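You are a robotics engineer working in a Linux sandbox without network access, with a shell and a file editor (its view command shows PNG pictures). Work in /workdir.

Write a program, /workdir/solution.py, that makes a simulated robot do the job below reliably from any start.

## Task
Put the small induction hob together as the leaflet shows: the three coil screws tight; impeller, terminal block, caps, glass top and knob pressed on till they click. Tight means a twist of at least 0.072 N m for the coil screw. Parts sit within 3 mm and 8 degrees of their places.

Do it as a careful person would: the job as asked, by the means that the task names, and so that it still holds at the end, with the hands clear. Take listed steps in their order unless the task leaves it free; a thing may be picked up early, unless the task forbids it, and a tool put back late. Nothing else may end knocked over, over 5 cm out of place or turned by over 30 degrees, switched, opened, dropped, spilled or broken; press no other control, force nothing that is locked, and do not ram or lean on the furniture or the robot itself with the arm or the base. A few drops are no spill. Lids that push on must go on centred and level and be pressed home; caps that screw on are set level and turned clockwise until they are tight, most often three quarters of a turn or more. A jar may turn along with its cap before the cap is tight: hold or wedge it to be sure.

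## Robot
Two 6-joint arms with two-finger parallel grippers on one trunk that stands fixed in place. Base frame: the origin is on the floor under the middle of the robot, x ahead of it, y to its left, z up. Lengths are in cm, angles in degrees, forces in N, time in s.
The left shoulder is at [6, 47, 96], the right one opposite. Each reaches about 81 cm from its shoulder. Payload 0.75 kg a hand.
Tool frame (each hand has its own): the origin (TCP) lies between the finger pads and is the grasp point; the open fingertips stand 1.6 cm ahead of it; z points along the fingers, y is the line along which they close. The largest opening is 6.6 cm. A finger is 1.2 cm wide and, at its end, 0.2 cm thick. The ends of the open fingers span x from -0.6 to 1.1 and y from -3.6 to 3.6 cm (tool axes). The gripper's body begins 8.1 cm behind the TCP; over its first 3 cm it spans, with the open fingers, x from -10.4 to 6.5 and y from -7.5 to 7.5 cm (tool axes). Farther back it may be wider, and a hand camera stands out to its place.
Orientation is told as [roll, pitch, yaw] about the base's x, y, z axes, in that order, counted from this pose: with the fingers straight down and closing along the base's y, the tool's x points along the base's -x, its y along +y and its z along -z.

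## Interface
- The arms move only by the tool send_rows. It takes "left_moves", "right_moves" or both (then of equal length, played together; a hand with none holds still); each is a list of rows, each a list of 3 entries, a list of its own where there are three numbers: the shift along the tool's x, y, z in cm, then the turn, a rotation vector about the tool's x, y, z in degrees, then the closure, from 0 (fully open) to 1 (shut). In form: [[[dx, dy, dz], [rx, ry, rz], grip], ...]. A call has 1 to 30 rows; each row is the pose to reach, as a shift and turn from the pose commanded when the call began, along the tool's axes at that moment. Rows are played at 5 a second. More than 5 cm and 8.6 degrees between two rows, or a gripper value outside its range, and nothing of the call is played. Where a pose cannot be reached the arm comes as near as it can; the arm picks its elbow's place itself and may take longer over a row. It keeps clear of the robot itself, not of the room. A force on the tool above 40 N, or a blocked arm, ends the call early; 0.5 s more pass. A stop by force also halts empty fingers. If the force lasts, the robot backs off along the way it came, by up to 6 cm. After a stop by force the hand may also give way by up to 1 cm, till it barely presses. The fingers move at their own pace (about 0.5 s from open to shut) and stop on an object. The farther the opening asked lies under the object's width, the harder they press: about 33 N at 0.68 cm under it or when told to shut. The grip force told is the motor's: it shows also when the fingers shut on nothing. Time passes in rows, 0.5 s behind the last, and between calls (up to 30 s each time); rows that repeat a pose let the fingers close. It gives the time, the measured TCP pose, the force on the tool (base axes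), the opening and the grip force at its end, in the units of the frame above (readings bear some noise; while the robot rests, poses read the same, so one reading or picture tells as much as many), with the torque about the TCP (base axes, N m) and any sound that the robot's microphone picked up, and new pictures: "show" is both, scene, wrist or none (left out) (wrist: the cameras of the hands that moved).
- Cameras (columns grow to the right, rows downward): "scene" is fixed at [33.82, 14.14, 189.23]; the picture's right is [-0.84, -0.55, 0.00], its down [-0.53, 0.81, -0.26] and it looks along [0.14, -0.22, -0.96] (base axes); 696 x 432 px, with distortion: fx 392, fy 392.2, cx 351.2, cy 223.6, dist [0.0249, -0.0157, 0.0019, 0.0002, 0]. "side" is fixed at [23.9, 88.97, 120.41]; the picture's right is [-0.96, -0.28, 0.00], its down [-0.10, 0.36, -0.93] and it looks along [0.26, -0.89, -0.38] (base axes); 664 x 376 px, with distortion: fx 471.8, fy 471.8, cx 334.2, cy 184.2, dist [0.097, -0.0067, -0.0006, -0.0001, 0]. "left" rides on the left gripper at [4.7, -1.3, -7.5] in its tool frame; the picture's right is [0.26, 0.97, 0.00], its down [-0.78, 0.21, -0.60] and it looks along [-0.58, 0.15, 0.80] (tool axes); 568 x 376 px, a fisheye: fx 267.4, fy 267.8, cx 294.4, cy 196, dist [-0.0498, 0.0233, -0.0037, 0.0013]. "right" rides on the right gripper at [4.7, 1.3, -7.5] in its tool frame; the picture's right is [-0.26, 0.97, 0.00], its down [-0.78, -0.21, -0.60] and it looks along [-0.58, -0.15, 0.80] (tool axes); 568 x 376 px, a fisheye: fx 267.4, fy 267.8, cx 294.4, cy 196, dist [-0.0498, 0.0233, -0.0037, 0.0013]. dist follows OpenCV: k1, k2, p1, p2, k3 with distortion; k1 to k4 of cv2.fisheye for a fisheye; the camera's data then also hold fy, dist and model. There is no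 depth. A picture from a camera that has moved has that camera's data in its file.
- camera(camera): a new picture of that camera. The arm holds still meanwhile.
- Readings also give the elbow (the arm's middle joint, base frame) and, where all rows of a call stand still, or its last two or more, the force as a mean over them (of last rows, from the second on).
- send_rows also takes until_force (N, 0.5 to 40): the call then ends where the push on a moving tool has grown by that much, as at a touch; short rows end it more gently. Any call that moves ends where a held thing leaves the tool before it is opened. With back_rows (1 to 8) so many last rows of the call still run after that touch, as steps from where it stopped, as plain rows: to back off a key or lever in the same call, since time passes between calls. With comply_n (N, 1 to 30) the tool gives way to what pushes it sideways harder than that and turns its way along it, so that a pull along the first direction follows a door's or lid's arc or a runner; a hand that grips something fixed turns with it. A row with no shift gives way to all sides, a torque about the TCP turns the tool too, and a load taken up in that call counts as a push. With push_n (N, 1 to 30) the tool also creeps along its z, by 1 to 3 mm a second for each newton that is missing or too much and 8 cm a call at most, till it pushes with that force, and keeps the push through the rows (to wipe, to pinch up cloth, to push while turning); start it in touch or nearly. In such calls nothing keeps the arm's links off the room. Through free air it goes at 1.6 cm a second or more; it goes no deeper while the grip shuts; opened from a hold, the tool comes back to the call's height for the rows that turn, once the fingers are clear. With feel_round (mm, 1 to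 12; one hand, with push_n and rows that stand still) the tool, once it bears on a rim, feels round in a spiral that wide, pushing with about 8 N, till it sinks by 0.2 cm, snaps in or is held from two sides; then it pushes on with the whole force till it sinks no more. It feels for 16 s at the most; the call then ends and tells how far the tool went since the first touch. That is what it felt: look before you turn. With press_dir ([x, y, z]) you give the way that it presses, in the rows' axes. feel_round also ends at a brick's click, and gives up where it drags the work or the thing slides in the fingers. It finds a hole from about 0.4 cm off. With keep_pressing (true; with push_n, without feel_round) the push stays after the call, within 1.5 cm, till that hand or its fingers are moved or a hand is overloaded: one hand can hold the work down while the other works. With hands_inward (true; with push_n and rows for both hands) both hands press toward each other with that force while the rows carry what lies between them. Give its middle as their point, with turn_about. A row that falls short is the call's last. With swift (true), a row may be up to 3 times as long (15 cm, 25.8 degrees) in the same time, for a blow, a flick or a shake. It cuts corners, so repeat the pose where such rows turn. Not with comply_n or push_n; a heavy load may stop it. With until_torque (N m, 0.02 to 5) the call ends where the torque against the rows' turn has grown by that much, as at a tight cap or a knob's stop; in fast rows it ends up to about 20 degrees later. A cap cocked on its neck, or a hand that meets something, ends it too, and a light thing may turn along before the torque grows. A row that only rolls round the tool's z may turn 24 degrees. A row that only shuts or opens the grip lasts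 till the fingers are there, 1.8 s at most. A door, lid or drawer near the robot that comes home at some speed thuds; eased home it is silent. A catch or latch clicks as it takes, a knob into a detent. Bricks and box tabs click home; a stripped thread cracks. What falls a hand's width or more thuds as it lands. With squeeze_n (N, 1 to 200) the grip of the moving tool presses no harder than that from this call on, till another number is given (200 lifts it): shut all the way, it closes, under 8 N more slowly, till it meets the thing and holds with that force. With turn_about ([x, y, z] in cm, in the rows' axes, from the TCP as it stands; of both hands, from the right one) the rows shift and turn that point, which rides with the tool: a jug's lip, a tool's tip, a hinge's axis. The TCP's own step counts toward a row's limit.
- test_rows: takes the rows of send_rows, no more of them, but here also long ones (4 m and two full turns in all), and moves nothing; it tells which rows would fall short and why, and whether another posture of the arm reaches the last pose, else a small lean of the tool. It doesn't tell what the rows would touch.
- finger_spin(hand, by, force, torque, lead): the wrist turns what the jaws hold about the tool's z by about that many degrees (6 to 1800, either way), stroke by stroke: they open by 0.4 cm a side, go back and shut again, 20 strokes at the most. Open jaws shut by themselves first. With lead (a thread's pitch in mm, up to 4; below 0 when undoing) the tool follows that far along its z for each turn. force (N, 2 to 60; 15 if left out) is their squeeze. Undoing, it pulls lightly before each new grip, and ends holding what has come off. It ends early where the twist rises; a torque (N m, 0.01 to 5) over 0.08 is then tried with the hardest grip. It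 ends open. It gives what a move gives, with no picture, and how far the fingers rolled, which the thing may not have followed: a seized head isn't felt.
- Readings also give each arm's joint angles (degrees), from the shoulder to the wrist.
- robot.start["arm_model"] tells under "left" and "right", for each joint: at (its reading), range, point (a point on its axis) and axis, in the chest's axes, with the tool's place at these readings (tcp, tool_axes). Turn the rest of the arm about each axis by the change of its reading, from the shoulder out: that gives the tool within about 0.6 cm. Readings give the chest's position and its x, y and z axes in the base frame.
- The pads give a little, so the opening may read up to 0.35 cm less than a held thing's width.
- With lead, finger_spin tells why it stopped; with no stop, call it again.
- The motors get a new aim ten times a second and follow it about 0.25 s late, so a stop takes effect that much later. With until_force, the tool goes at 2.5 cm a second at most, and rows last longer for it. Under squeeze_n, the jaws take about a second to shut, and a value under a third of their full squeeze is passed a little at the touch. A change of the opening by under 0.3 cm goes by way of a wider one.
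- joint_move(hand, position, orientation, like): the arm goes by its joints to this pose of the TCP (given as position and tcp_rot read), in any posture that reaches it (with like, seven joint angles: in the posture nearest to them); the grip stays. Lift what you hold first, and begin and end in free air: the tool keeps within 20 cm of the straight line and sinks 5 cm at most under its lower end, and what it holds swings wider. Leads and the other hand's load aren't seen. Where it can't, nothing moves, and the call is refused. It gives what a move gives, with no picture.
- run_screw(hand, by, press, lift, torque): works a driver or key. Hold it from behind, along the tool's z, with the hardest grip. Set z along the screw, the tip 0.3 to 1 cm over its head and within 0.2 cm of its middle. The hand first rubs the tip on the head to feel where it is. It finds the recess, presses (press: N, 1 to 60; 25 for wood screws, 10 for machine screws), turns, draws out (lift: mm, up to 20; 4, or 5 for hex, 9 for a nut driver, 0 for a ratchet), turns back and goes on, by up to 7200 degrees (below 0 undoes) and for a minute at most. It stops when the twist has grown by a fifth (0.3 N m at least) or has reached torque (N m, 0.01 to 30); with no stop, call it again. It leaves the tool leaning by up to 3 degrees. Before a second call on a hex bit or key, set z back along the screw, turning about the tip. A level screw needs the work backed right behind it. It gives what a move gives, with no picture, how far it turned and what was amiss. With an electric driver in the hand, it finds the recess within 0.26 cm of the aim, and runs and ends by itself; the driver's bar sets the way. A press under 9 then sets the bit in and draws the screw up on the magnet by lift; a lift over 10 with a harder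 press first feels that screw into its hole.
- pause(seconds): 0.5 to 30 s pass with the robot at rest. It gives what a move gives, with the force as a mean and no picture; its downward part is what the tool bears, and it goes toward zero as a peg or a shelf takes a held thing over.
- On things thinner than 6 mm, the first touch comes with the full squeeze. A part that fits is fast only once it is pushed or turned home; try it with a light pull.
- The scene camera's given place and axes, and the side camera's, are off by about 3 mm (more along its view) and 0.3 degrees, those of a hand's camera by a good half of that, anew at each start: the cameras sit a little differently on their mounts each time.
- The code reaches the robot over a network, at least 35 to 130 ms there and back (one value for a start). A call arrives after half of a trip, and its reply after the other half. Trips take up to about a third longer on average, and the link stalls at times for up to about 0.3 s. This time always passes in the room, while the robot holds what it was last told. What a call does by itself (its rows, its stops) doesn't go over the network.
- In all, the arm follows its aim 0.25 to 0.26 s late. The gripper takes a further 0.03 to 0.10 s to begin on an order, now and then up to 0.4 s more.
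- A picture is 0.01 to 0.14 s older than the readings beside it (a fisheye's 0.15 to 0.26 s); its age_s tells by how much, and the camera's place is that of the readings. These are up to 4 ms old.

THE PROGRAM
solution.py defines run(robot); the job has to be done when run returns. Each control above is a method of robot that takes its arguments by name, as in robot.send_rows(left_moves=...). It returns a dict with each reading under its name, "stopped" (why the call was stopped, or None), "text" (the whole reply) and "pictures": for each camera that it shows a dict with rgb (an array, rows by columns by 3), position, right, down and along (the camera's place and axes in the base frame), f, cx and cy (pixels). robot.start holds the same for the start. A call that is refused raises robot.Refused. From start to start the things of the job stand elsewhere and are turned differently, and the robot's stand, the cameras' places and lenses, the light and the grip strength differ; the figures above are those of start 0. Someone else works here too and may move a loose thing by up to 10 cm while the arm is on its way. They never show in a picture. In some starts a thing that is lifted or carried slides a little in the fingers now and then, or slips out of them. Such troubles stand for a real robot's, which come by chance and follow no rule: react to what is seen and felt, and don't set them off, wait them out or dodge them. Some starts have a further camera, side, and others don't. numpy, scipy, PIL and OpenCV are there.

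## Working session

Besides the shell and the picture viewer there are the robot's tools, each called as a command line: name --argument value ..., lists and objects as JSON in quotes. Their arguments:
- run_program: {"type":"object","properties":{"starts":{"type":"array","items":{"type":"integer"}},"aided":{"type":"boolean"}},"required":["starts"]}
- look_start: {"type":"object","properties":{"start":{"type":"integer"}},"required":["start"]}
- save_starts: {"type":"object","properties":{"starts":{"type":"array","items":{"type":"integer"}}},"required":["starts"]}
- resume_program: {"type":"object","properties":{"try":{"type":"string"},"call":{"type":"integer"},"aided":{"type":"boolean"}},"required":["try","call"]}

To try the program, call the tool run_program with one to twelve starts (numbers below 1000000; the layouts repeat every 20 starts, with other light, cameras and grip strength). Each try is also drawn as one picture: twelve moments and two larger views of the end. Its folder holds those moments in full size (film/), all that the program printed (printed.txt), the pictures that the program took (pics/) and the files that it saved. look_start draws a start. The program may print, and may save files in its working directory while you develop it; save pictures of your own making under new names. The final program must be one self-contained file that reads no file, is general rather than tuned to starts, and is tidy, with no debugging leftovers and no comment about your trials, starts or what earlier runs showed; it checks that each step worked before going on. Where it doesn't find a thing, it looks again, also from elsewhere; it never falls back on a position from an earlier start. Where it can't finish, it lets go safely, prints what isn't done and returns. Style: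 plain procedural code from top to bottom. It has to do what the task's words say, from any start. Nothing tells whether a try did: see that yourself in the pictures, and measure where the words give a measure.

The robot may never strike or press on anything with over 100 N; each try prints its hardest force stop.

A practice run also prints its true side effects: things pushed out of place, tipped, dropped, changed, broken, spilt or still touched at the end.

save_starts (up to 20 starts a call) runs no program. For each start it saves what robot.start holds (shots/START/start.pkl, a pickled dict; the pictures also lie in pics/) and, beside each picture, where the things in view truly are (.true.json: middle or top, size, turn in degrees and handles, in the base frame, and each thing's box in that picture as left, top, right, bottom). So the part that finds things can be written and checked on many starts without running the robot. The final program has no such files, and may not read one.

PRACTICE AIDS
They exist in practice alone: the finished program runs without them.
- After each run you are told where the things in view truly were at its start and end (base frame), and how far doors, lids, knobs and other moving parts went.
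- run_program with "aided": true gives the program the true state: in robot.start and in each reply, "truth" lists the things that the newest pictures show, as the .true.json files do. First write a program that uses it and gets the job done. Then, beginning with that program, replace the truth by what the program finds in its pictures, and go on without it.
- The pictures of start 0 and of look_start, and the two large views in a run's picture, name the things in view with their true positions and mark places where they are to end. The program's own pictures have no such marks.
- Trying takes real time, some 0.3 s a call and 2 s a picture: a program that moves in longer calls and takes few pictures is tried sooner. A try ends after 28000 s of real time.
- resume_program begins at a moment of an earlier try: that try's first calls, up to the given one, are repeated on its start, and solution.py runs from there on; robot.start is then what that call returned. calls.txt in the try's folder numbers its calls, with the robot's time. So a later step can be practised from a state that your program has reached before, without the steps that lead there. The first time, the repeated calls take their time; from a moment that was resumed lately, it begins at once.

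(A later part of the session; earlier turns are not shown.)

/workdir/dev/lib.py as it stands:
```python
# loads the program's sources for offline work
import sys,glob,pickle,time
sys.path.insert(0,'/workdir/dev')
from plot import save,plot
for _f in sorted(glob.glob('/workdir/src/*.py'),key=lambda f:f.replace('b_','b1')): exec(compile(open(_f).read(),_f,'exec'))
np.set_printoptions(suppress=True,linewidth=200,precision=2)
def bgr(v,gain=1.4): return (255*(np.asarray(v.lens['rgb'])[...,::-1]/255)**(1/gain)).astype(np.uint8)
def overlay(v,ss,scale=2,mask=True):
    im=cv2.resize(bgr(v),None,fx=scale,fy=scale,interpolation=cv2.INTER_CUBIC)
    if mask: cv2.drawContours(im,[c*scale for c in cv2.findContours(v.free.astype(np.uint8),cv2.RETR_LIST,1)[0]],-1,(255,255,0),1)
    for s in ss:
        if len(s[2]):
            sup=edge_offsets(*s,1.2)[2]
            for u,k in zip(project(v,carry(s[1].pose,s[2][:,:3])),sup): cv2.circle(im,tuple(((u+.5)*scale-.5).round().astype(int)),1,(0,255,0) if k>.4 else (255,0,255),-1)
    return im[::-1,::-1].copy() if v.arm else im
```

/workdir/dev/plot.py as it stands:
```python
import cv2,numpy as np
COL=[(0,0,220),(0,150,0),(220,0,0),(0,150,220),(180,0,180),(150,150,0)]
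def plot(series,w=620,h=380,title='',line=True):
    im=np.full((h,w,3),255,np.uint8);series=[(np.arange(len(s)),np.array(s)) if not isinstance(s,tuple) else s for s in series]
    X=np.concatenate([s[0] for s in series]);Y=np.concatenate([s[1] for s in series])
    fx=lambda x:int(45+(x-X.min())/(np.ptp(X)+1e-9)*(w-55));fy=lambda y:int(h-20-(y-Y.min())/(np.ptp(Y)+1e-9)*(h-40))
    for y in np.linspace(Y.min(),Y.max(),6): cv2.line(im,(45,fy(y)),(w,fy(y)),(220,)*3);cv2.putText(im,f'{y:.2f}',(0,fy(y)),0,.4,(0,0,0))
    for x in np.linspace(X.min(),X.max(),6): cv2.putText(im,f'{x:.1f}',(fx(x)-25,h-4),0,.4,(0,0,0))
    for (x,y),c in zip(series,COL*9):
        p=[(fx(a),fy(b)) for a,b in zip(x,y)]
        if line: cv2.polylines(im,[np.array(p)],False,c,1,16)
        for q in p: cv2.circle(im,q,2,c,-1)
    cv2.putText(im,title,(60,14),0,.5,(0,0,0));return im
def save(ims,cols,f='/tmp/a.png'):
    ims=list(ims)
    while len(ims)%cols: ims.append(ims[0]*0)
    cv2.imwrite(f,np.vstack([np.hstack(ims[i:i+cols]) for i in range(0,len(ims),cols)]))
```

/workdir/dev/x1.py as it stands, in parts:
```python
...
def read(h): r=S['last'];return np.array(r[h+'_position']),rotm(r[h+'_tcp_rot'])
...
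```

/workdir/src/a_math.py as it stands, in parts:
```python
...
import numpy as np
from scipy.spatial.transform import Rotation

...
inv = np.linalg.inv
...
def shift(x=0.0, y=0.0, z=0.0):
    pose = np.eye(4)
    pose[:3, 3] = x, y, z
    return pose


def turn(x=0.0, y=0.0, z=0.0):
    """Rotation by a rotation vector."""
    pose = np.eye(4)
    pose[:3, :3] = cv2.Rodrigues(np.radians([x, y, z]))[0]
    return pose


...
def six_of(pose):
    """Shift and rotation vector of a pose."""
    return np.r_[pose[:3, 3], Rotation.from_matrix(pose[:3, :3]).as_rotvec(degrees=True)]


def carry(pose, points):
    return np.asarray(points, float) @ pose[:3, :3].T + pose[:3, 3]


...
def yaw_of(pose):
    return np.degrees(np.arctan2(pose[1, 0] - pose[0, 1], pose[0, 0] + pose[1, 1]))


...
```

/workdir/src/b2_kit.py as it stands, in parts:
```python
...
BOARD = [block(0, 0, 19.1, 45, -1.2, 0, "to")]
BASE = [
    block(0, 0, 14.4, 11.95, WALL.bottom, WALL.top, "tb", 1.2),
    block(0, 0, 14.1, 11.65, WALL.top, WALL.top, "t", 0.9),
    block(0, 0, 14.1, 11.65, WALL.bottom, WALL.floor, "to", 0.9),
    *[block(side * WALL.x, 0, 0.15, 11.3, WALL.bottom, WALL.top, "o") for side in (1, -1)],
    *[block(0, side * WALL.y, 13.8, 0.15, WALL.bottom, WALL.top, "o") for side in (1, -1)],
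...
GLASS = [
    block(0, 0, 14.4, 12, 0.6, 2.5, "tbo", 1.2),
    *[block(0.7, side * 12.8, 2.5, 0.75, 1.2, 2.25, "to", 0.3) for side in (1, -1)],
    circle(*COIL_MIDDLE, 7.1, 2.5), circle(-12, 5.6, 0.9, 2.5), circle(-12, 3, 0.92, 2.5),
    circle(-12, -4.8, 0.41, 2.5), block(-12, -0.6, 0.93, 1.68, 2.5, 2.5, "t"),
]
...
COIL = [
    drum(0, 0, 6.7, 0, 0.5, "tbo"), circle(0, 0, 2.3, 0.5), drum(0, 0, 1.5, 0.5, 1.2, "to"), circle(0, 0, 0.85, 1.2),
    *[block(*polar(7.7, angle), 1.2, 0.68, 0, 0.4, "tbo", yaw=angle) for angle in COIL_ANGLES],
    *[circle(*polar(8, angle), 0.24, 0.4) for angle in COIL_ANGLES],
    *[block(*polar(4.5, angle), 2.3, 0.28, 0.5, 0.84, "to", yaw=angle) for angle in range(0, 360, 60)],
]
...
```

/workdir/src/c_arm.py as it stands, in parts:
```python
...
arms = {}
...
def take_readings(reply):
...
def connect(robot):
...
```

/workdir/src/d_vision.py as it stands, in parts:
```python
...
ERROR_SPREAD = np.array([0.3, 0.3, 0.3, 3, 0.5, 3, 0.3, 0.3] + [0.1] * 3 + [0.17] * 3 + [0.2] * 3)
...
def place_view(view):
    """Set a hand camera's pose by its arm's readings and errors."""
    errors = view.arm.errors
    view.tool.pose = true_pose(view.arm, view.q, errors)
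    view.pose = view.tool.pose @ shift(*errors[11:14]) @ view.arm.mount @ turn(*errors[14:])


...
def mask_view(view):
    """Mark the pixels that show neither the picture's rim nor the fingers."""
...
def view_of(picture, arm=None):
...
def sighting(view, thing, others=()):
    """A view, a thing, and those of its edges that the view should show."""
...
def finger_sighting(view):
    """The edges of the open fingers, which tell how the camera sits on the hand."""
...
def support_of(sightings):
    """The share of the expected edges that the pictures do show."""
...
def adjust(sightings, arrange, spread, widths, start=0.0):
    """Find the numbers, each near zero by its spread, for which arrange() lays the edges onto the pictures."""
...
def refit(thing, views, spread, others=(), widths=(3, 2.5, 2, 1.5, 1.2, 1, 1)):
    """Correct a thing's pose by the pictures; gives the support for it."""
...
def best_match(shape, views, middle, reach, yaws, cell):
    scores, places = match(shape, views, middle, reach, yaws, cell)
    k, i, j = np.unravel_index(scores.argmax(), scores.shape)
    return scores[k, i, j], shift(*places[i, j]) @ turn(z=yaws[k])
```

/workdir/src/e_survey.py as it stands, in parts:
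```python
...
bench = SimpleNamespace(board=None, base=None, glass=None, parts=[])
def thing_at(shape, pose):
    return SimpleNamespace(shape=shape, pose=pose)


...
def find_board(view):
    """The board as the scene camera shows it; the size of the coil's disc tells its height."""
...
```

run_program --starts '[0,1,2,4,8,10,18,33]' --aided true

```text
start 0: the program ran to its end; ended at 38 s after 31 calls; force stops 0; side effects: none; picture: runs/015_start0/film.png
truly, at the start (base frame, cm): cooling fan frame middle [69.8, -41.5, 76.0], turned -90.0 degrees; green power module middle [49.8, -23.5, 77.1], turned -90.0 degrees; key and display strip middle [39.8, -1.5, 78.1], turned -90.0 degrees; touch key spring middle [52.8, -34.5, 76.0], turned -90.0 degrees; touch key spring middle [52.8, -39.0, 76.0], turned -90.0 degrees; air baffle middle [46.8, -41.5, 76.3], turned -90.0 degrees; induction coil middle [65.4, -25.5, 76.8], turned -90.0 degrees; sensor holder middle [52.8, -43.5, 75.9], turned -90.0 degrees; heat sensor middle [40.8, -32.5, 76.0], turned -90.0 degrees; fan impeller middle [60.3, -41.5, 75.9], turned -90.0 degrees; red retaining cap middle [39.8, 15.0, 75.8], turned -90.0 degrees; red retaining cap middle [39.8, 19.4, 75.8], turned -90.0 degrees; red retaining cap middle [39.8, 23.8, 75.8], turned -90.0 degrees; red retaining cap middle [39.8, 28.2, 75.8], turned -90.0 degrees; mains terminal block middle [46.8, -34.0, 76.0], turned -90.0 degrees; coil screw middle [40.8, -17.5, 75.8], turned -90.0 degrees
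truly, at the end (base frame, cm): cooling fan frame middle [69.8, -41.5, 76.0], turned -90.0 degrees; green power module middle [49.8, -23.5, 77.1], turned -90.0 degrees; key and display strip middle [39.8, -1.5, 78.1], turned -90.0 degrees; touch key spring middle [52.8, -34.5, 76.0], turned -90.0 degrees; touch key spring middle [52.8, -39.0, 76.0], turned -90.0 degrees; air baffle middle [46.8, -41.5, 76.3], turned -90.0 degrees; induction coil middle [65.4, -25.5, 76.8], turned -90.0 degrees; sensor holder middle [52.8, -43.5, 75.9], turned -90.0 degrees; heat sensor middle [40.8, -32.5, 76.0], turned -90.0 degrees; fan impeller middle [60.3, -41.5, 75.9], turned -90.0 degrees; red retaining cap middle [39.8, 15.0, 75.8], turned -90.0 degrees; red retaining cap middle [39.8, 19.4, 75.8], turned -90.0 degrees; red retaining cap middle [39.8, 23.8, 75.8], turned -90.0 degrees; red retaining cap middle [39.8, 28.2, 75.8], turned -90.0 degrees; mains terminal block middle [46.8, -34.0, 76.0], turned -90.0 degrees; coil screw middle [40.8, -17.5, 75.8], turned -90.0 degrees
[55.67 -1.56 74.52 -0.    0.    0.19] 37.8

start 1: the program ran to its end; ended at 37 s after 31 calls; force stops 0; side effects: none; picture: runs/015_start1/film.png
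truly, at the start (base frame, cm): cooling fan frame middle [69.8, -41.5, 76.0], turned -90.0 degrees; green power module middle [49.8, -23.5, 77.1], turned -90.0 degrees; key and display strip middle [39.8, -1.5, 78.1], turned -90.0 degrees; touch key spring middle [52.8, -34.5, 76.0], turned -90.0 degrees; touch key spring middle [52.8, -39.0, 76.0], turned -90.0 degrees; air baffle middle [46.8, -41.5, 76.3], turned -90.0 degrees; induction coil middle [65.4, -25.5, 76.8], turned -90.0 degrees; sensor holder middle [52.8, -43.5, 75.9], turned -90.0 degrees; heat sensor middle [40.8, -32.5, 76.0], turned -90.0 degrees; fan impeller middle [60.3, -41.5, 75.9], turned -90.0 degrees; red retaining cap middle [39.8, 15.0, 75.8], turned -90.0 degrees; red retaining cap middle [39.8, 19.4, 75.8], turned -90.0 degrees; red retaining cap middle [39.8, 23.8, 75.8], turned -90.0 degrees; red retaining cap middle [39.8, 28.2, 75.8], turned -90.0 degrees; mains terminal block middle [46.8, -34.0, 76.0], turned -90.0 degrees; coil screw middle [40.8, -17.5, 75.8], turned -90.0 degrees
truly, at the end (base frame, cm): cooling fan frame middle [69.8, -41.5, 76.0], turned -90.0 degrees; green power module middle [49.8, -23.5, 77.1], turned -90.0 degrees; key and display strip middle [39.8, -1.5, 78.1], turned -90.0 degrees; touch key spring middle [52.8, -39.0, 76.0], turned -90.0 degrees; air baffle middle [46.8, -41.5, 76.3], turned -90.0 degrees; induction coil middle [65.4, -25.5, 76.8], turned -90.0 degrees; sensor holder middle [52.8, -43.5, 75.9], turned -90.0 degrees; heat sensor middle [40.8, -32.5, 76.0], turned -90.0 degrees; fan impeller middle [60.3, -41.5, 75.9], turned -90.0 degrees; red retaining cap middle [39.8, 15.0, 75.8], turned -90.0 degrees; red retaining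 cap middle [39.8, 19.4, 75.8], turned -90.0 degrees; red retaining cap middle [39.8, 23.8, 75.8], turned -90.0 degrees; red retaining cap middle [39.8, 28.2, 75.8], turned -90.0 degrees; mains terminal block middle [46.8, -34.0, 76.0], turned -90.0 degrees; coil screw middle [40.8, -17.5, 75.8], turned -90.0 degrees; coil screw middle [40.8, -21.5, 75.8], turned -90.0 degrees
[54.11 -1.68 76.02 -0.    0.   -0.28] 36.8

start 2: the program ran to its end; ended at 38 s after 31 calls; force stops 0; side effects: none; picture: runs/015_start2/film.png
truly, at the start (base frame, cm): cooling fan frame middle [69.8, -41.5, 76.0], turned -90.0 degrees; green power module middle [49.8, -23.5, 77.1], turned -90.0 degrees; key and display strip middle [39.8, -1.5, 78.1], turned -90.0 degrees; touch key spring middle [52.8, -34.5, 76.0], turned -90.0 degrees; touch key spring middle [52.8, -39.0, 76.0], turned -90.0 degrees; air baffle middle [46.8, -41.5, 76.3], turned -90.0 degrees; induction coil middle [65.4, -25.5, 76.8], turned -90.0 degrees; sensor holder middle [52.8, -43.5, 75.9], turned -90.0 degrees; heat sensor middle [40.8, -32.5, 76.0], turned -90.0 degrees; fan impeller middle [60.3, -41.5, 75.9], turned -90.0 degrees; red retaining cap middle [39.8, 15.0, 75.8], turned -90.0 degrees; red retaining cap middle [39.8, 19.4, 75.8], turned -90.0 degrees; red retaining cap middle [39.8, 23.8, 75.8], turned -90.0 degrees; red retaining cap middle [39.8, 28.2, 75.8], turned -90.0 degrees; mains terminal block middle [46.8, -34.0, 76.0], turned -90.0 degrees; coil screw middle [40.8, -25.5, 75.8], turned -90.0 degrees
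truly, at the end (base frame, cm): cooling fan frame middle [69.8, -41.5, 76.0], turned -90.0 degrees; green power module middle [49.8, -23.5, 77.1], turned -90.0 degrees; key and display strip middle [39.8, -1.5, 78.1], turned -90.0 degrees; touch key spring middle [52.8, -34.5, 76.0], turned -90.0 degrees; touch key spring middle [52.8, -39.0, 76.0], turned -90.0 degrees; air baffle middle [46.8, -41.5, 76.3], turned -90.0 degrees; induction coil middle [65.4, -25.5, 76.8], turned -90.0 degrees; sensor holder middle [52.8, -43.5, 75.9], turned -90.0 degrees; heat sensor middle [40.8, -32.5, 76.0], turned -90.0 degrees; fan impeller middle [60.3, -41.5, 75.9], turned -90.0 degrees; red retaining cap middle [39.8, 15.0, 75.8], turned -90.0 degrees; red retaining cap middle [39.8, 19.4, 75.8], turned -90.0 degrees; red retaining cap middle [39.8, 23.8, 75.8], turned -90.0 degrees; red retaining cap middle [39.8, 28.2, 75.8], turned -90.0 degrees; mains terminal block middle [46.8, -34.0, 76.0], turned -90.0 degrees; coil screw middle [40.8, -17.5, 75.8], turned -90.0 degrees
[56.19 -1.2  74.58 -0.    0.    0.23] 38.4

start 4: the program ran to its end; ended at 37 s after 31 calls; force stops 0; side effects: none; picture: runs/015_start4/film.png
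truly, at the start (base frame, cm): cooling fan frame middle [69.8, -41.5, 76.0], turned -90.0 degrees; green power module middle [49.8, -23.5, 77.1], turned -90.0 degrees; key and display strip middle [39.8, -1.5, 78.1], turned -90.0 degrees; touch key spring middle [52.8, -34.5, 76.0], turned -90.0 degrees; touch key spring middle [52.8, -39.0, 76.0], turned -90.0 degrees; air baffle middle [46.8, -41.5, 76.3], turned -90.0 degrees; induction coil middle [65.4, -25.5, 76.8], turned -90.0 degrees; sensor holder middle [52.8, -43.5, 75.9], turned -90.0 degrees; heat sensor middle [40.8, -32.5, 76.0], turned -90.0 degrees; fan impeller middle [60.3, -41.5, 75.9], turned -90.0 degrees; red retaining cap middle [39.8, 15.0, 75.8], turned -90.0 degrees; red retaining cap middle [39.8, 19.4, 75.8], turned -90.0 degrees; red retaining cap middle [39.8, 23.8, 75.8], turned -90.0 degrees; red retaining cap middle [39.8, 28.2, 75.8], turned -90.0 degrees; mains terminal block middle [46.8, -34.0, 76.0], turned -90.0 degrees; coil screw middle [40.8, -25.5, 75.8], turned -90.0 degrees
truly, at the end (base frame, cm): cooling fan frame middle [69.8, -41.5, 76.0], turned -90.0 degrees; green power module middle [49.8, -23.5, 77.1], turned -90.0 degrees; key and display strip middle [39.8, -1.5, 78.1], turned -90.0 degrees; touch key spring middle [52.8, -39.0, 76.0], turned -90.0 degrees; air baffle middle [46.8, -41.5, 76.3], turned -90.0 degrees; induction coil middle [65.4, -25.5, 76.8], turned -90.0 degrees; sensor holder middle [52.8, -43.5, 75.9], turned -90.0 degrees; heat sensor middle [40.8, -32.5, 76.0], turned -90.0 degrees; fan impeller middle [60.3, -41.5, 75.9], turned -90.0 degrees; red retaining cap middle [39.8, 15.0, 75.8], turned -90.0 degrees; red retaining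 cap middle [39.8, 19.4, 75.8], turned -90.0 degrees; red retaining cap middle [39.8, 23.8, 75.8], turned -90.0 degrees; red retaining cap middle [39.8, 28.2, 75.8], turned -90.0 degrees; mains terminal block middle [46.8, -34.0, 76.0], turned -90.0 degrees; coil screw middle [40.8, -17.5, 75.8], turned -90.0 degrees; coil screw middle [40.8, -21.5, 75.8], turned -90.0 degrees
[55.73 -1.25 74.7  -0.    0.    0.1 ] 37.2

start 8: the program ran to its end; ended at 37 s after 31 calls; force stops 0; side effects: none; picture: runs/015_start8/film.png
truly, at the start (base frame, cm): cooling fan frame middle [69.8, -41.5, 76.0], turned -90.0 degrees; green power module middle [49.8, -23.5, 77.1], turned -90.0 degrees; key and display strip middle [39.8, -1.5, 78.1], turned -90.0 degrees; touch key spring middle [52.8, -34.5, 76.0], turned -90.0 degrees; touch key spring middle [52.8, -39.0, 76.0], turned -90.0 degrees; air baffle middle [46.8, -41.5, 76.3], turned -90.0 degrees; induction coil middle [65.4, -25.5, 76.8], turned -90.0 degrees; sensor holder middle [52.8, -43.5, 75.9], turned -90.0 degrees; heat sensor middle [40.8, -32.5, 76.0], turned -90.0 degrees; fan impeller middle [60.3, -41.5, 75.9], turned -90.0 degrees; red retaining cap middle [39.8, 15.0, 75.8], turned -90.0 degrees; red retaining cap middle [39.8, 19.4, 75.8], turned -90.0 degrees; red retaining cap middle [39.8, 23.8, 75.8], turned -90.0 degrees; red retaining cap middle [39.8, 28.2, 75.8], turned -90.0 degrees; mains terminal block middle [46.8, -34.0, 76.0], turned -90.0 degrees; coil screw middle [40.8, -17.5, 75.8], turned -90.0 degrees
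truly, at the end (base frame, cm): cooling fan frame middle [69.8, -41.5, 76.0], turned -90.0 degrees; green power module middle [49.8, -23.5, 77.1], turned -90.0 degrees; key and display strip middle [39.8, -1.5, 78.1], turned -90.0 degrees; touch key spring middle [52.8, -34.5, 76.0], turned -90.0 degrees; touch key spring middle [52.8, -39.0, 76.0], turned -90.0 degrees; air baffle middle [46.8, -41.5, 76.3], turned -90.0 degrees; induction coil middle [65.4, -25.5, 76.8], turned -90.0 degrees; sensor holder middle [52.8, -43.5, 75.9], turned -90.0 degrees; heat sensor middle [40.8, -32.5, 76.0], turned -90.0 degrees; fan impeller middle [60.3, -41.5, 75.9], turned -90.0 degrees; red retaining cap middle [39.8, 15.0, 75.8], turned -90.0 degrees; red retaining cap middle [39.8, 19.4, 75.8], turned -90.0 degrees; red retaining cap middle [39.8, 23.8, 75.8], turned -90.0 degrees; red retaining cap middle [39.8, 28.2, 75.8], turned -90.0 degrees; mains terminal block middle [46.8, -34.0, 76.0], turned -90.0 degrees; coil screw middle [40.8, -17.5, 75.8], turned -90.0 degrees
[56.12 -1.92 75.04 -0.    0.    0.02] 36.7

start 10: the program ran to its end; ended at 38 s after 31 calls; force stops 0; side effects: none; picture: runs/015_start10/film.png
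truly, at the start (base frame, cm): cooling fan frame middle [69.8, -41.5, 76.0], turned -90.0 degrees; green power module middle [49.8, -23.5, 77.1], turned -90.0 degrees; key and display strip middle [39.8, -1.5, 78.1], turned -90.0 degrees; touch key spring middle [52.8, -34.5, 76.0], turned -90.0 degrees; touch key spring middle [52.8, -39.0, 76.0], turned -90.0 degrees; air baffle middle [46.8, -41.5, 76.3], turned -90.0 degrees; induction coil middle [65.4, -25.5, 76.8], turned -90.0 degrees; sensor holder middle [52.8, -43.5, 75.9], turned -90.0 degrees; heat sensor middle [40.8, -32.5, 76.0], turned -90.0 degrees; fan impeller middle [60.3, -41.5, 75.9], turned -90.0 degrees; red retaining cap middle [39.8, 15.0, 75.8], turned -90.0 degrees; red retaining cap middle [39.8, 19.4, 75.8], turned -90.0 degrees; red retaining cap middle [39.8, 23.8, 75.8], turned -90.0 degrees; red retaining cap middle [39.8, 28.2, 75.8], turned -90.0 degrees; mains terminal block middle [46.8, -34.0, 76.0], turned -90.0 degrees; coil screw middle [40.8, -17.5, 75.8], turned -90.0 degrees
truly, at the end (base frame, cm): cooling fan frame middle [69.8, -41.5, 76.0], turned -90.0 degrees; green power module middle [49.8, -23.5, 77.1], turned -90.0 degrees; key and display strip middle [39.8, -1.5, 78.1], turned -90.0 degrees; touch key spring middle [52.8, -34.5, 76.0], turned -90.0 degrees; touch key spring middle [52.8, -39.0, 76.0], turned -90.0 degrees; air baffle middle [46.8, -41.5, 76.3], turned -90.0 degrees; induction coil middle [65.4, -25.5, 76.8], turned -90.0 degrees; sensor holder middle [52.8, -43.5, 75.9], turned -90.0 degrees; heat sensor middle [40.8, -32.5, 76.0], turned -90.0 degrees; fan impeller middle [60.3, -41.5, 75.9], turned -90.0 degrees; red retaining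 cap middle [39.8, 15.0, 75.8], turned -90.0 degrees; red retaining cap middle [39.8, 19.4, 75.8], turned -90.0 degrees; red retaining cap middle [39.8, 23.8, 75.8], turned -90.0 degrees; red retaining cap middle [39.8, 28.2, 75.8], turned -90.0 degrees; mains terminal block middle [46.8, -34.0, 76.0], turned -90.0 degrees; coil screw middle [40.8, -17.5, 75.8], turned -90.0 degrees
[56.03 -2.2  74.32 -0.    0.   -0.11] 37.8

start 18: the program ran to its end; ended at 37 s after 31 calls; force stops 0; side effects: none; picture: runs/015_start18/film.png
truly, at the start (base frame, cm): cooling fan frame middle [69.8, -41.5, 76.0], turned -90.0 degrees; green power module middle [49.8, -23.5, 77.1], turned -90.0 degrees; key and display strip middle [39.8, -1.5, 78.1], turned -90.0 degrees; touch key spring middle [52.8, -34.5, 76.0], turned -90.0 degrees; touch key spring middle [52.8, -39.0, 76.0], turned -90.0 degrees; air baffle middle [46.8, -41.5, 76.3], turned -90.0 degrees; induction coil middle [65.4, -25.5, 76.8], turned -90.0 degrees; sensor holder middle [52.8, -43.5, 75.9], turned -90.0 degrees; heat sensor middle [40.8, -32.5, 76.0], turned -90.0 degrees; fan impeller middle [60.3, -41.5, 75.9], turned -90.0 degrees; red retaining cap middle [39.8, 15.0, 75.8], turned -90.0 degrees; red retaining cap middle [39.8, 19.4, 75.8], turned -90.0 degrees; red retaining cap middle [39.8, 23.8, 75.8], turned -90.0 degrees; red retaining cap middle [39.8, 28.2, 75.8], turned -90.0 degrees; mains terminal block middle [46.8, -34.0, 76.0], turned -90.0 degrees; coil screw middle [40.8, -17.5, 75.8], turned -90.0 degrees
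truly, at the end (base frame, cm): cooling fan frame middle [69.8, -41.5, 76.0], turned -90.0 degrees; green power module middle [49.8, -23.5, 77.1], turned -90.0 degrees; key and display strip middle [39.8, -1.5, 78.1], turned -90.0 degrees; touch key spring middle [52.8, -34.5, 76.0], turned -90.0 degrees; touch key spring middle [52.8, -39.0, 76.0], turned -90.0 degrees; air baffle middle [46.8, -41.5, 76.3], turned -90.0 degrees; induction coil middle [65.4, -25.5, 76.8], turned -90.0 degrees; sensor holder middle [52.8, -43.5, 75.9], turned -90.0 degrees; heat sensor middle [40.8, -32.5, 76.0], turned -90.0 degrees; fan impeller middle [60.3, -41.5, 75.9], turned -90.0 degrees; red retaining cap middle [39.8, 15.0, 75.8], turned -90.0 degrees; red retaining cap middle [39.8, 19.4, 75.8], turned -90.0 degrees; red retaining cap middle [39.8, 23.8, 75.8], turned -90.0 degrees; red retaining cap middle [39.8, 28.2, 75.8], turned -90.0 degrees; mains terminal block middle [46.8, -34.0, 76.0], turned -90.0 degrees; coil screw middle [40.8, -17.5, 75.8], turned -90.0 degrees
[54.39 -1.57 75.63 -0.   -0.   -0.68] 37.1

start 33: the program ran to its end; ended at 37 s after 31 calls; force stops 0; side effects: none; picture: runs/015_start33/film.png
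truly, at the start (base frame, cm): cooling fan frame middle [69.8, -41.5, 76.0], turned -90.0 degrees; green power module middle [49.8, -23.5, 77.1], turned -90.0 degrees; key and display strip middle [39.8, -1.5, 78.1], turned -90.0 degrees; touch key spring middle [52.8, -34.5, 76.0], turned -90.0 degrees; touch key spring middle [52.8, -39.0, 76.0], turned -90.0 degrees; air baffle middle [46.8, -41.5, 76.3], turned -90.0 degrees; induction coil middle [65.4, -25.5, 76.8], turned -90.0 degrees; sensor holder middle [52.8, -43.5, 75.9], turned -90.0 degrees; heat sensor middle [40.8, -32.5, 76.0], turned -90.0 degrees; fan impeller middle [60.3, -41.5, 75.9], turned -90.0 degrees; red retaining cap middle [39.8, 15.0, 75.8], turned -90.0 degrees; red retaining cap middle [39.8, 19.4, 75.8], turned -90.0 degrees; red retaining cap middle [39.8, 23.8, 75.8], turned -90.0 degrees; red retaining cap middle [39.8, 28.2, 75.8], turned -90.0 degrees; mains terminal block middle [46.8, -34.0, 76.0], turned -90.0 degrees; coil screw middle [40.8, -25.5, 75.8], turned -90.0 degrees
truly, at the end (base frame, cm): cooling fan frame middle [69.8, -41.5, 76.0], turned -90.0 degrees; green power module middle [49.8, -23.5, 77.1], turned -90.0 degrees; key and display strip middle [39.8, -1.5, 78.1], turned -90.0 degrees; touch key spring middle [52.8, -34.5, 76.0], turned -90.0 degrees; touch key spring middle [52.8, -39.0, 76.0], turned -90.0 degrees; air baffle middle [46.8, -41.5, 76.3], turned -90.0 degrees; induction coil middle [65.4, -25.5, 76.8], turned -90.0 degrees; sensor holder middle [52.8, -43.5, 75.9], turned -90.0 degrees; heat sensor middle [40.8, -32.5, 76.0], turned -90.0 degrees; fan impeller middle [60.3, -41.5, 75.9], turned -90.0 degrees; red retaining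 cap middle [39.8, 15.0, 75.8], turned -90.0 degrees; red retaining cap middle [39.8, 19.4, 75.8], turned -90.0 degrees; red retaining cap middle [39.8, 23.8, 75.8], turned -90.0 degrees; red retaining cap middle [39.8, 28.2, 75.8], turned -90.0 degrees; mains terminal block middle [46.8, -34.0, 76.0], turned -90.0 degrees; coil screw middle [40.8, -17.5, 75.8], turned -90.0 degrees
[55.92 -1.66 75.24 -0.    0.    0.07] 37.5
```

```bash
cd /workdir; ls runs; df -h /workdir | tail -1
```

```text
002_start5
003_start17
004_start17
005_start17
005_start3
006_start17
007_start17
008_start17
009_start17
010_start17
011_start17
012_start17
013_start17
014_start17
015_start0
015_start1
015_start10
015_start18
015_start2
015_start33
015_start4
015_start8
/dev/vda        252G  2.0G   80G   3% /
```

```bash
cd /workdir && cat >> src/e_survey.py <<'E'
def first_bearings(arm, view):
    """Rough errors of an arm, from where its camera sees the board."""
    board = bench.board
    seen = thing_at(BOARD, best_match(BOARD, [view], board.pose[:3, 3], 9, yaw_of(board.pose) + np.arange(-10, 10.5), 0.6)[1])
    for widths in ((9, 9, 7, 7, 5, 5), (4, 3, 2, 1.5, 1)):
        refit(seen, [view], (3, 3, 3, 4, 4, 4), widths=widths)
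    relative = inv(view.pose) @ seen.pose
    near = shift(*carry(inv(board.pose), view.pose[:3, 3])[:2])

    def misfit(errors):
        arm.errors = errors
        place_view(view)
        return np.r_[six_of(inv(board.pose @ near) @ view.pose @ relative @ near) / 0.6, errors / ERROR_SPREAD]

    misfit(least_squares(misfit, arm.errors, diff_step=1e-4).x)


def calibrate(views, things, widths):
    """Fit both arms' errors, the board's height and the things' places to all the pictures at once."""
    starts = [thing.pose for thing in things]

    def arrange(numbers):
        for arm, errors in zip(arms.values(), numbers[:34].reshape(2, 17)):
            arm.errors = errors.copy()
        for view in views:
            place_view(view)
        for thing, start, (x, y, yaw) in zip(things, starts, numbers[35:].reshape(-1, 3)):
            thing.pose = start @ shift(x, y, numbers[34]) @ turn(z=yaw)

    numbers = np.r_[arms["left"].errors, arms["right"].errors, np.zeros(1 + 3 * len(things))]
    arrange(numbers)
    for view in views:
        mask_view(view)
    sightings = [sighting(view, thing, things) for view in views for thing in things] + [finger_sighting(view) for view in views]
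    adjust(sightings, arrange, np.r_[ERROR_SPREAD, ERROR_SPREAD, np.ones(len(numbers) - 34)], widths, numbers)
    return support_of(sightings)


E
sed -i 's/^from scipy.spatial.transform import Rotation/from scipy.optimize import least_squares\nfrom scipy.spatial.transform import Rotation/' src/a_math.py
sed -i 's/least_squares(misfit, arm.errors, diff_step=1e-4)/least_squares(misfit, arm.errors)/' src/e_survey.py
cat >> dev/lib.py <<'E'
def load(run):
    L=pickle.load(open(glob.glob(f'/workdir/runs/{run}')[0]+'/log.pkl','rb'))
    connect(SimpleNamespace(start=L[0]));return L
def view_at(L,i):
    d=L[i];take_readings(d);c=list(d['pictures'])[0];return view_of(d['pictures'][c],arms.get(c))
E
cat > /tmp/t.py <<'E'
exec(open('/workdir/dev/lib.py').read())
for st in sys.argv[1:]:
    L=load('015_start'+st);V=[view_at(L,i) for i,d in enumerate(L) if d['call']=='camera'];t=time.time()
    bench.board=find_board(V[0]);V=V[1:]
    first_bearings(arms['left'],V[0]);first_bearings(arms['right'],V[6]);fb=[a.errors[[3,5]] for a in arms.values()]
    s0=calibrate(V,[bench.board],(7,7,5,5,4,3,2,1.5))
    c=bench.board.pose[:3,3]
    sg,G=best_match(GLASS,V,c,(15,40),np.arange(0,360,3),.4)
    sb,B=best_match(BASE,V,c,(15,40),np.arange(0,360,3),.4)
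    sc,C=best_match(COIL,V,c+(0,0,1),(20,45),np.arange(-60,60,4),.3)
    print(st,fb,round(s0,2),round(sg,2),G[:2,3],round(yaw_of(G)),round(sb,2),B[:2,3],round(yaw_of(B)),round(sc,2),C[:2,3],round(yaw_of(C)))
    T=[bench.board,thing_at(BASE,B),thing_at(GLASS,G),thing_at(COIL,C)]
    s1=calibrate(V,T,(4,3,3,2,2,1.5,1.5,1,1,1))
    print('   ',round(s1,2),[six_of(x.pose)[[0,1,2,5]] for x in T],round(time.time()-t,1))
    for a in arms.values(): print('   ',a.errors)
    pickle.dump(({h:a.errors for h,a in arms.items()},[x.pose for x in T]),open(f'/tmp/cal{st}.pkl','wb'))
save([cv2.resize(overlay(v,[sighting(v,x,T) for x in T]+[finger_sighting(v)]),None,fx=.8,fy=.8,interpolation=cv2.INTER_AREA) for v in (V[0],V[5],V[8],V[10])],2)
E
python /tmp/t.py 1 18 10 0
```

```text
1 [array([4.65, 0.85]), array([1.45, 2.82])] 0.66 0.46 [57.97 28.97] 3 0.41 [57.57 28.57] 180 0.4 [ 62.97 -25.93] 0
    0.54 [array([53.87, -1.81, 75.69, -0.45]), array([ 57.75,  27.81,  75.69, 179.24]), array([58.39, 27.83, 75.69, -0.3 ]), array([ 63.39, -25.46,  76.69,  -0.12])] 3.3
    [-1.57  0.25 -0.09  5.19 -1.11 -1.12  0.45 -0.12 -0.17 -0.09 -0.09 -0.11  0.04  0.   -0.04 -0.43 -0.17]
    [-0.45 -0.17 -1.17  0.54  2.87  3.34  1.02 -0.05  0.16  0.1   0.1   0.18  0.01  0.26 -0.06  0.39  0.2 ]
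18 [array([ 1.21, -1.29]), array([-0.76, -2.56])] 0.69 0.45 [56.83 27.48] 3 0.37 [57.23 27.88] 180 0.39 [ 63.03 -26.12] 0
    0.51 [array([53.86, -1.86, 76.06, -0.47]), array([ 57.17,  27.76,  76.06, 179.6 ]), array([57.2 , 27.33, 76.06,  4.2 ]), array([ 63.22, -25.99,  77.06,  -0.53])] 3.2
    [ 0.67  0.33  0.23  0.03  0.54 -1.1   0.29  0.46  0.05  0.01 -0.06  0.02  0.11 -0.07  0.05 -0.19 -0.22]
    [ 0.08 -0.58 -1.01 -1.08  1.9  -2.45  0.87  0.01 -0.06 -0.01  0.06  0.08  0.05  0.3  -0.42  0.11  0.07]
10 [array([ 1.7 , -0.68]), array([1.48, 1.78])] 0.71 0.57 [58.48 28.68] 3 0.41 [59.28 -2.12] 0 0.59 [ 64.58 -25.72] 0
    0.65 [array([56.59, -1.62, 75.6 , -0.84]), array([59.62, -1.67, 75.6 , -0.34]), array([59.08, 28.6 , 75.6 ,  1.63]), array([ 64.7 , -25.68,  76.6 ,  -0.47])] 3.4
    [ 2.11 -0.31 -0.16  0.44  1.54  1.84  0.14  0.3   0.04 -0.29  0.02  0.18  0.18 -0.23 -0.4  -0.43 -0.18]
    [-1.27 -0.74 -1.11  2.11  0.32  0.77  0.4   0.56 -0.05  0.29 -0.02 -0.13  0.    0.38 -0.45 -0.3   0.22]
0 [array([ 1.32, -0.53]), array([-2.74, -1.09])] 0.74 0.56 [57.97 27.69] 0 0.4 [58.37 -1.11] 0 0.51 [ 63.67 -25.21] 0
    0.74 [array([55.52, -1.57, 74.63, -0.06]), array([58.66, -1.53, 74.63,  0.24]), array([58.67, 27.5 , 74.63, -0.23]), array([ 63.64, -25.45,  75.63,   0.44])] 3.4
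    [ 0.22  0.39 -0.24 -0.7   1.16  0.78  0.28  0.24  0.07 -0.01 -0.03 -0.14  0.06  0.18 -1.13  0.3  -0.15]
    [ 0.94  0.26 -0.74 -2.65  2.24 -0.11  0.65 -0.25 -0.08  0.02  0.04  0.25  0.06 -0.28 -0.7   0.12  0.02]
```

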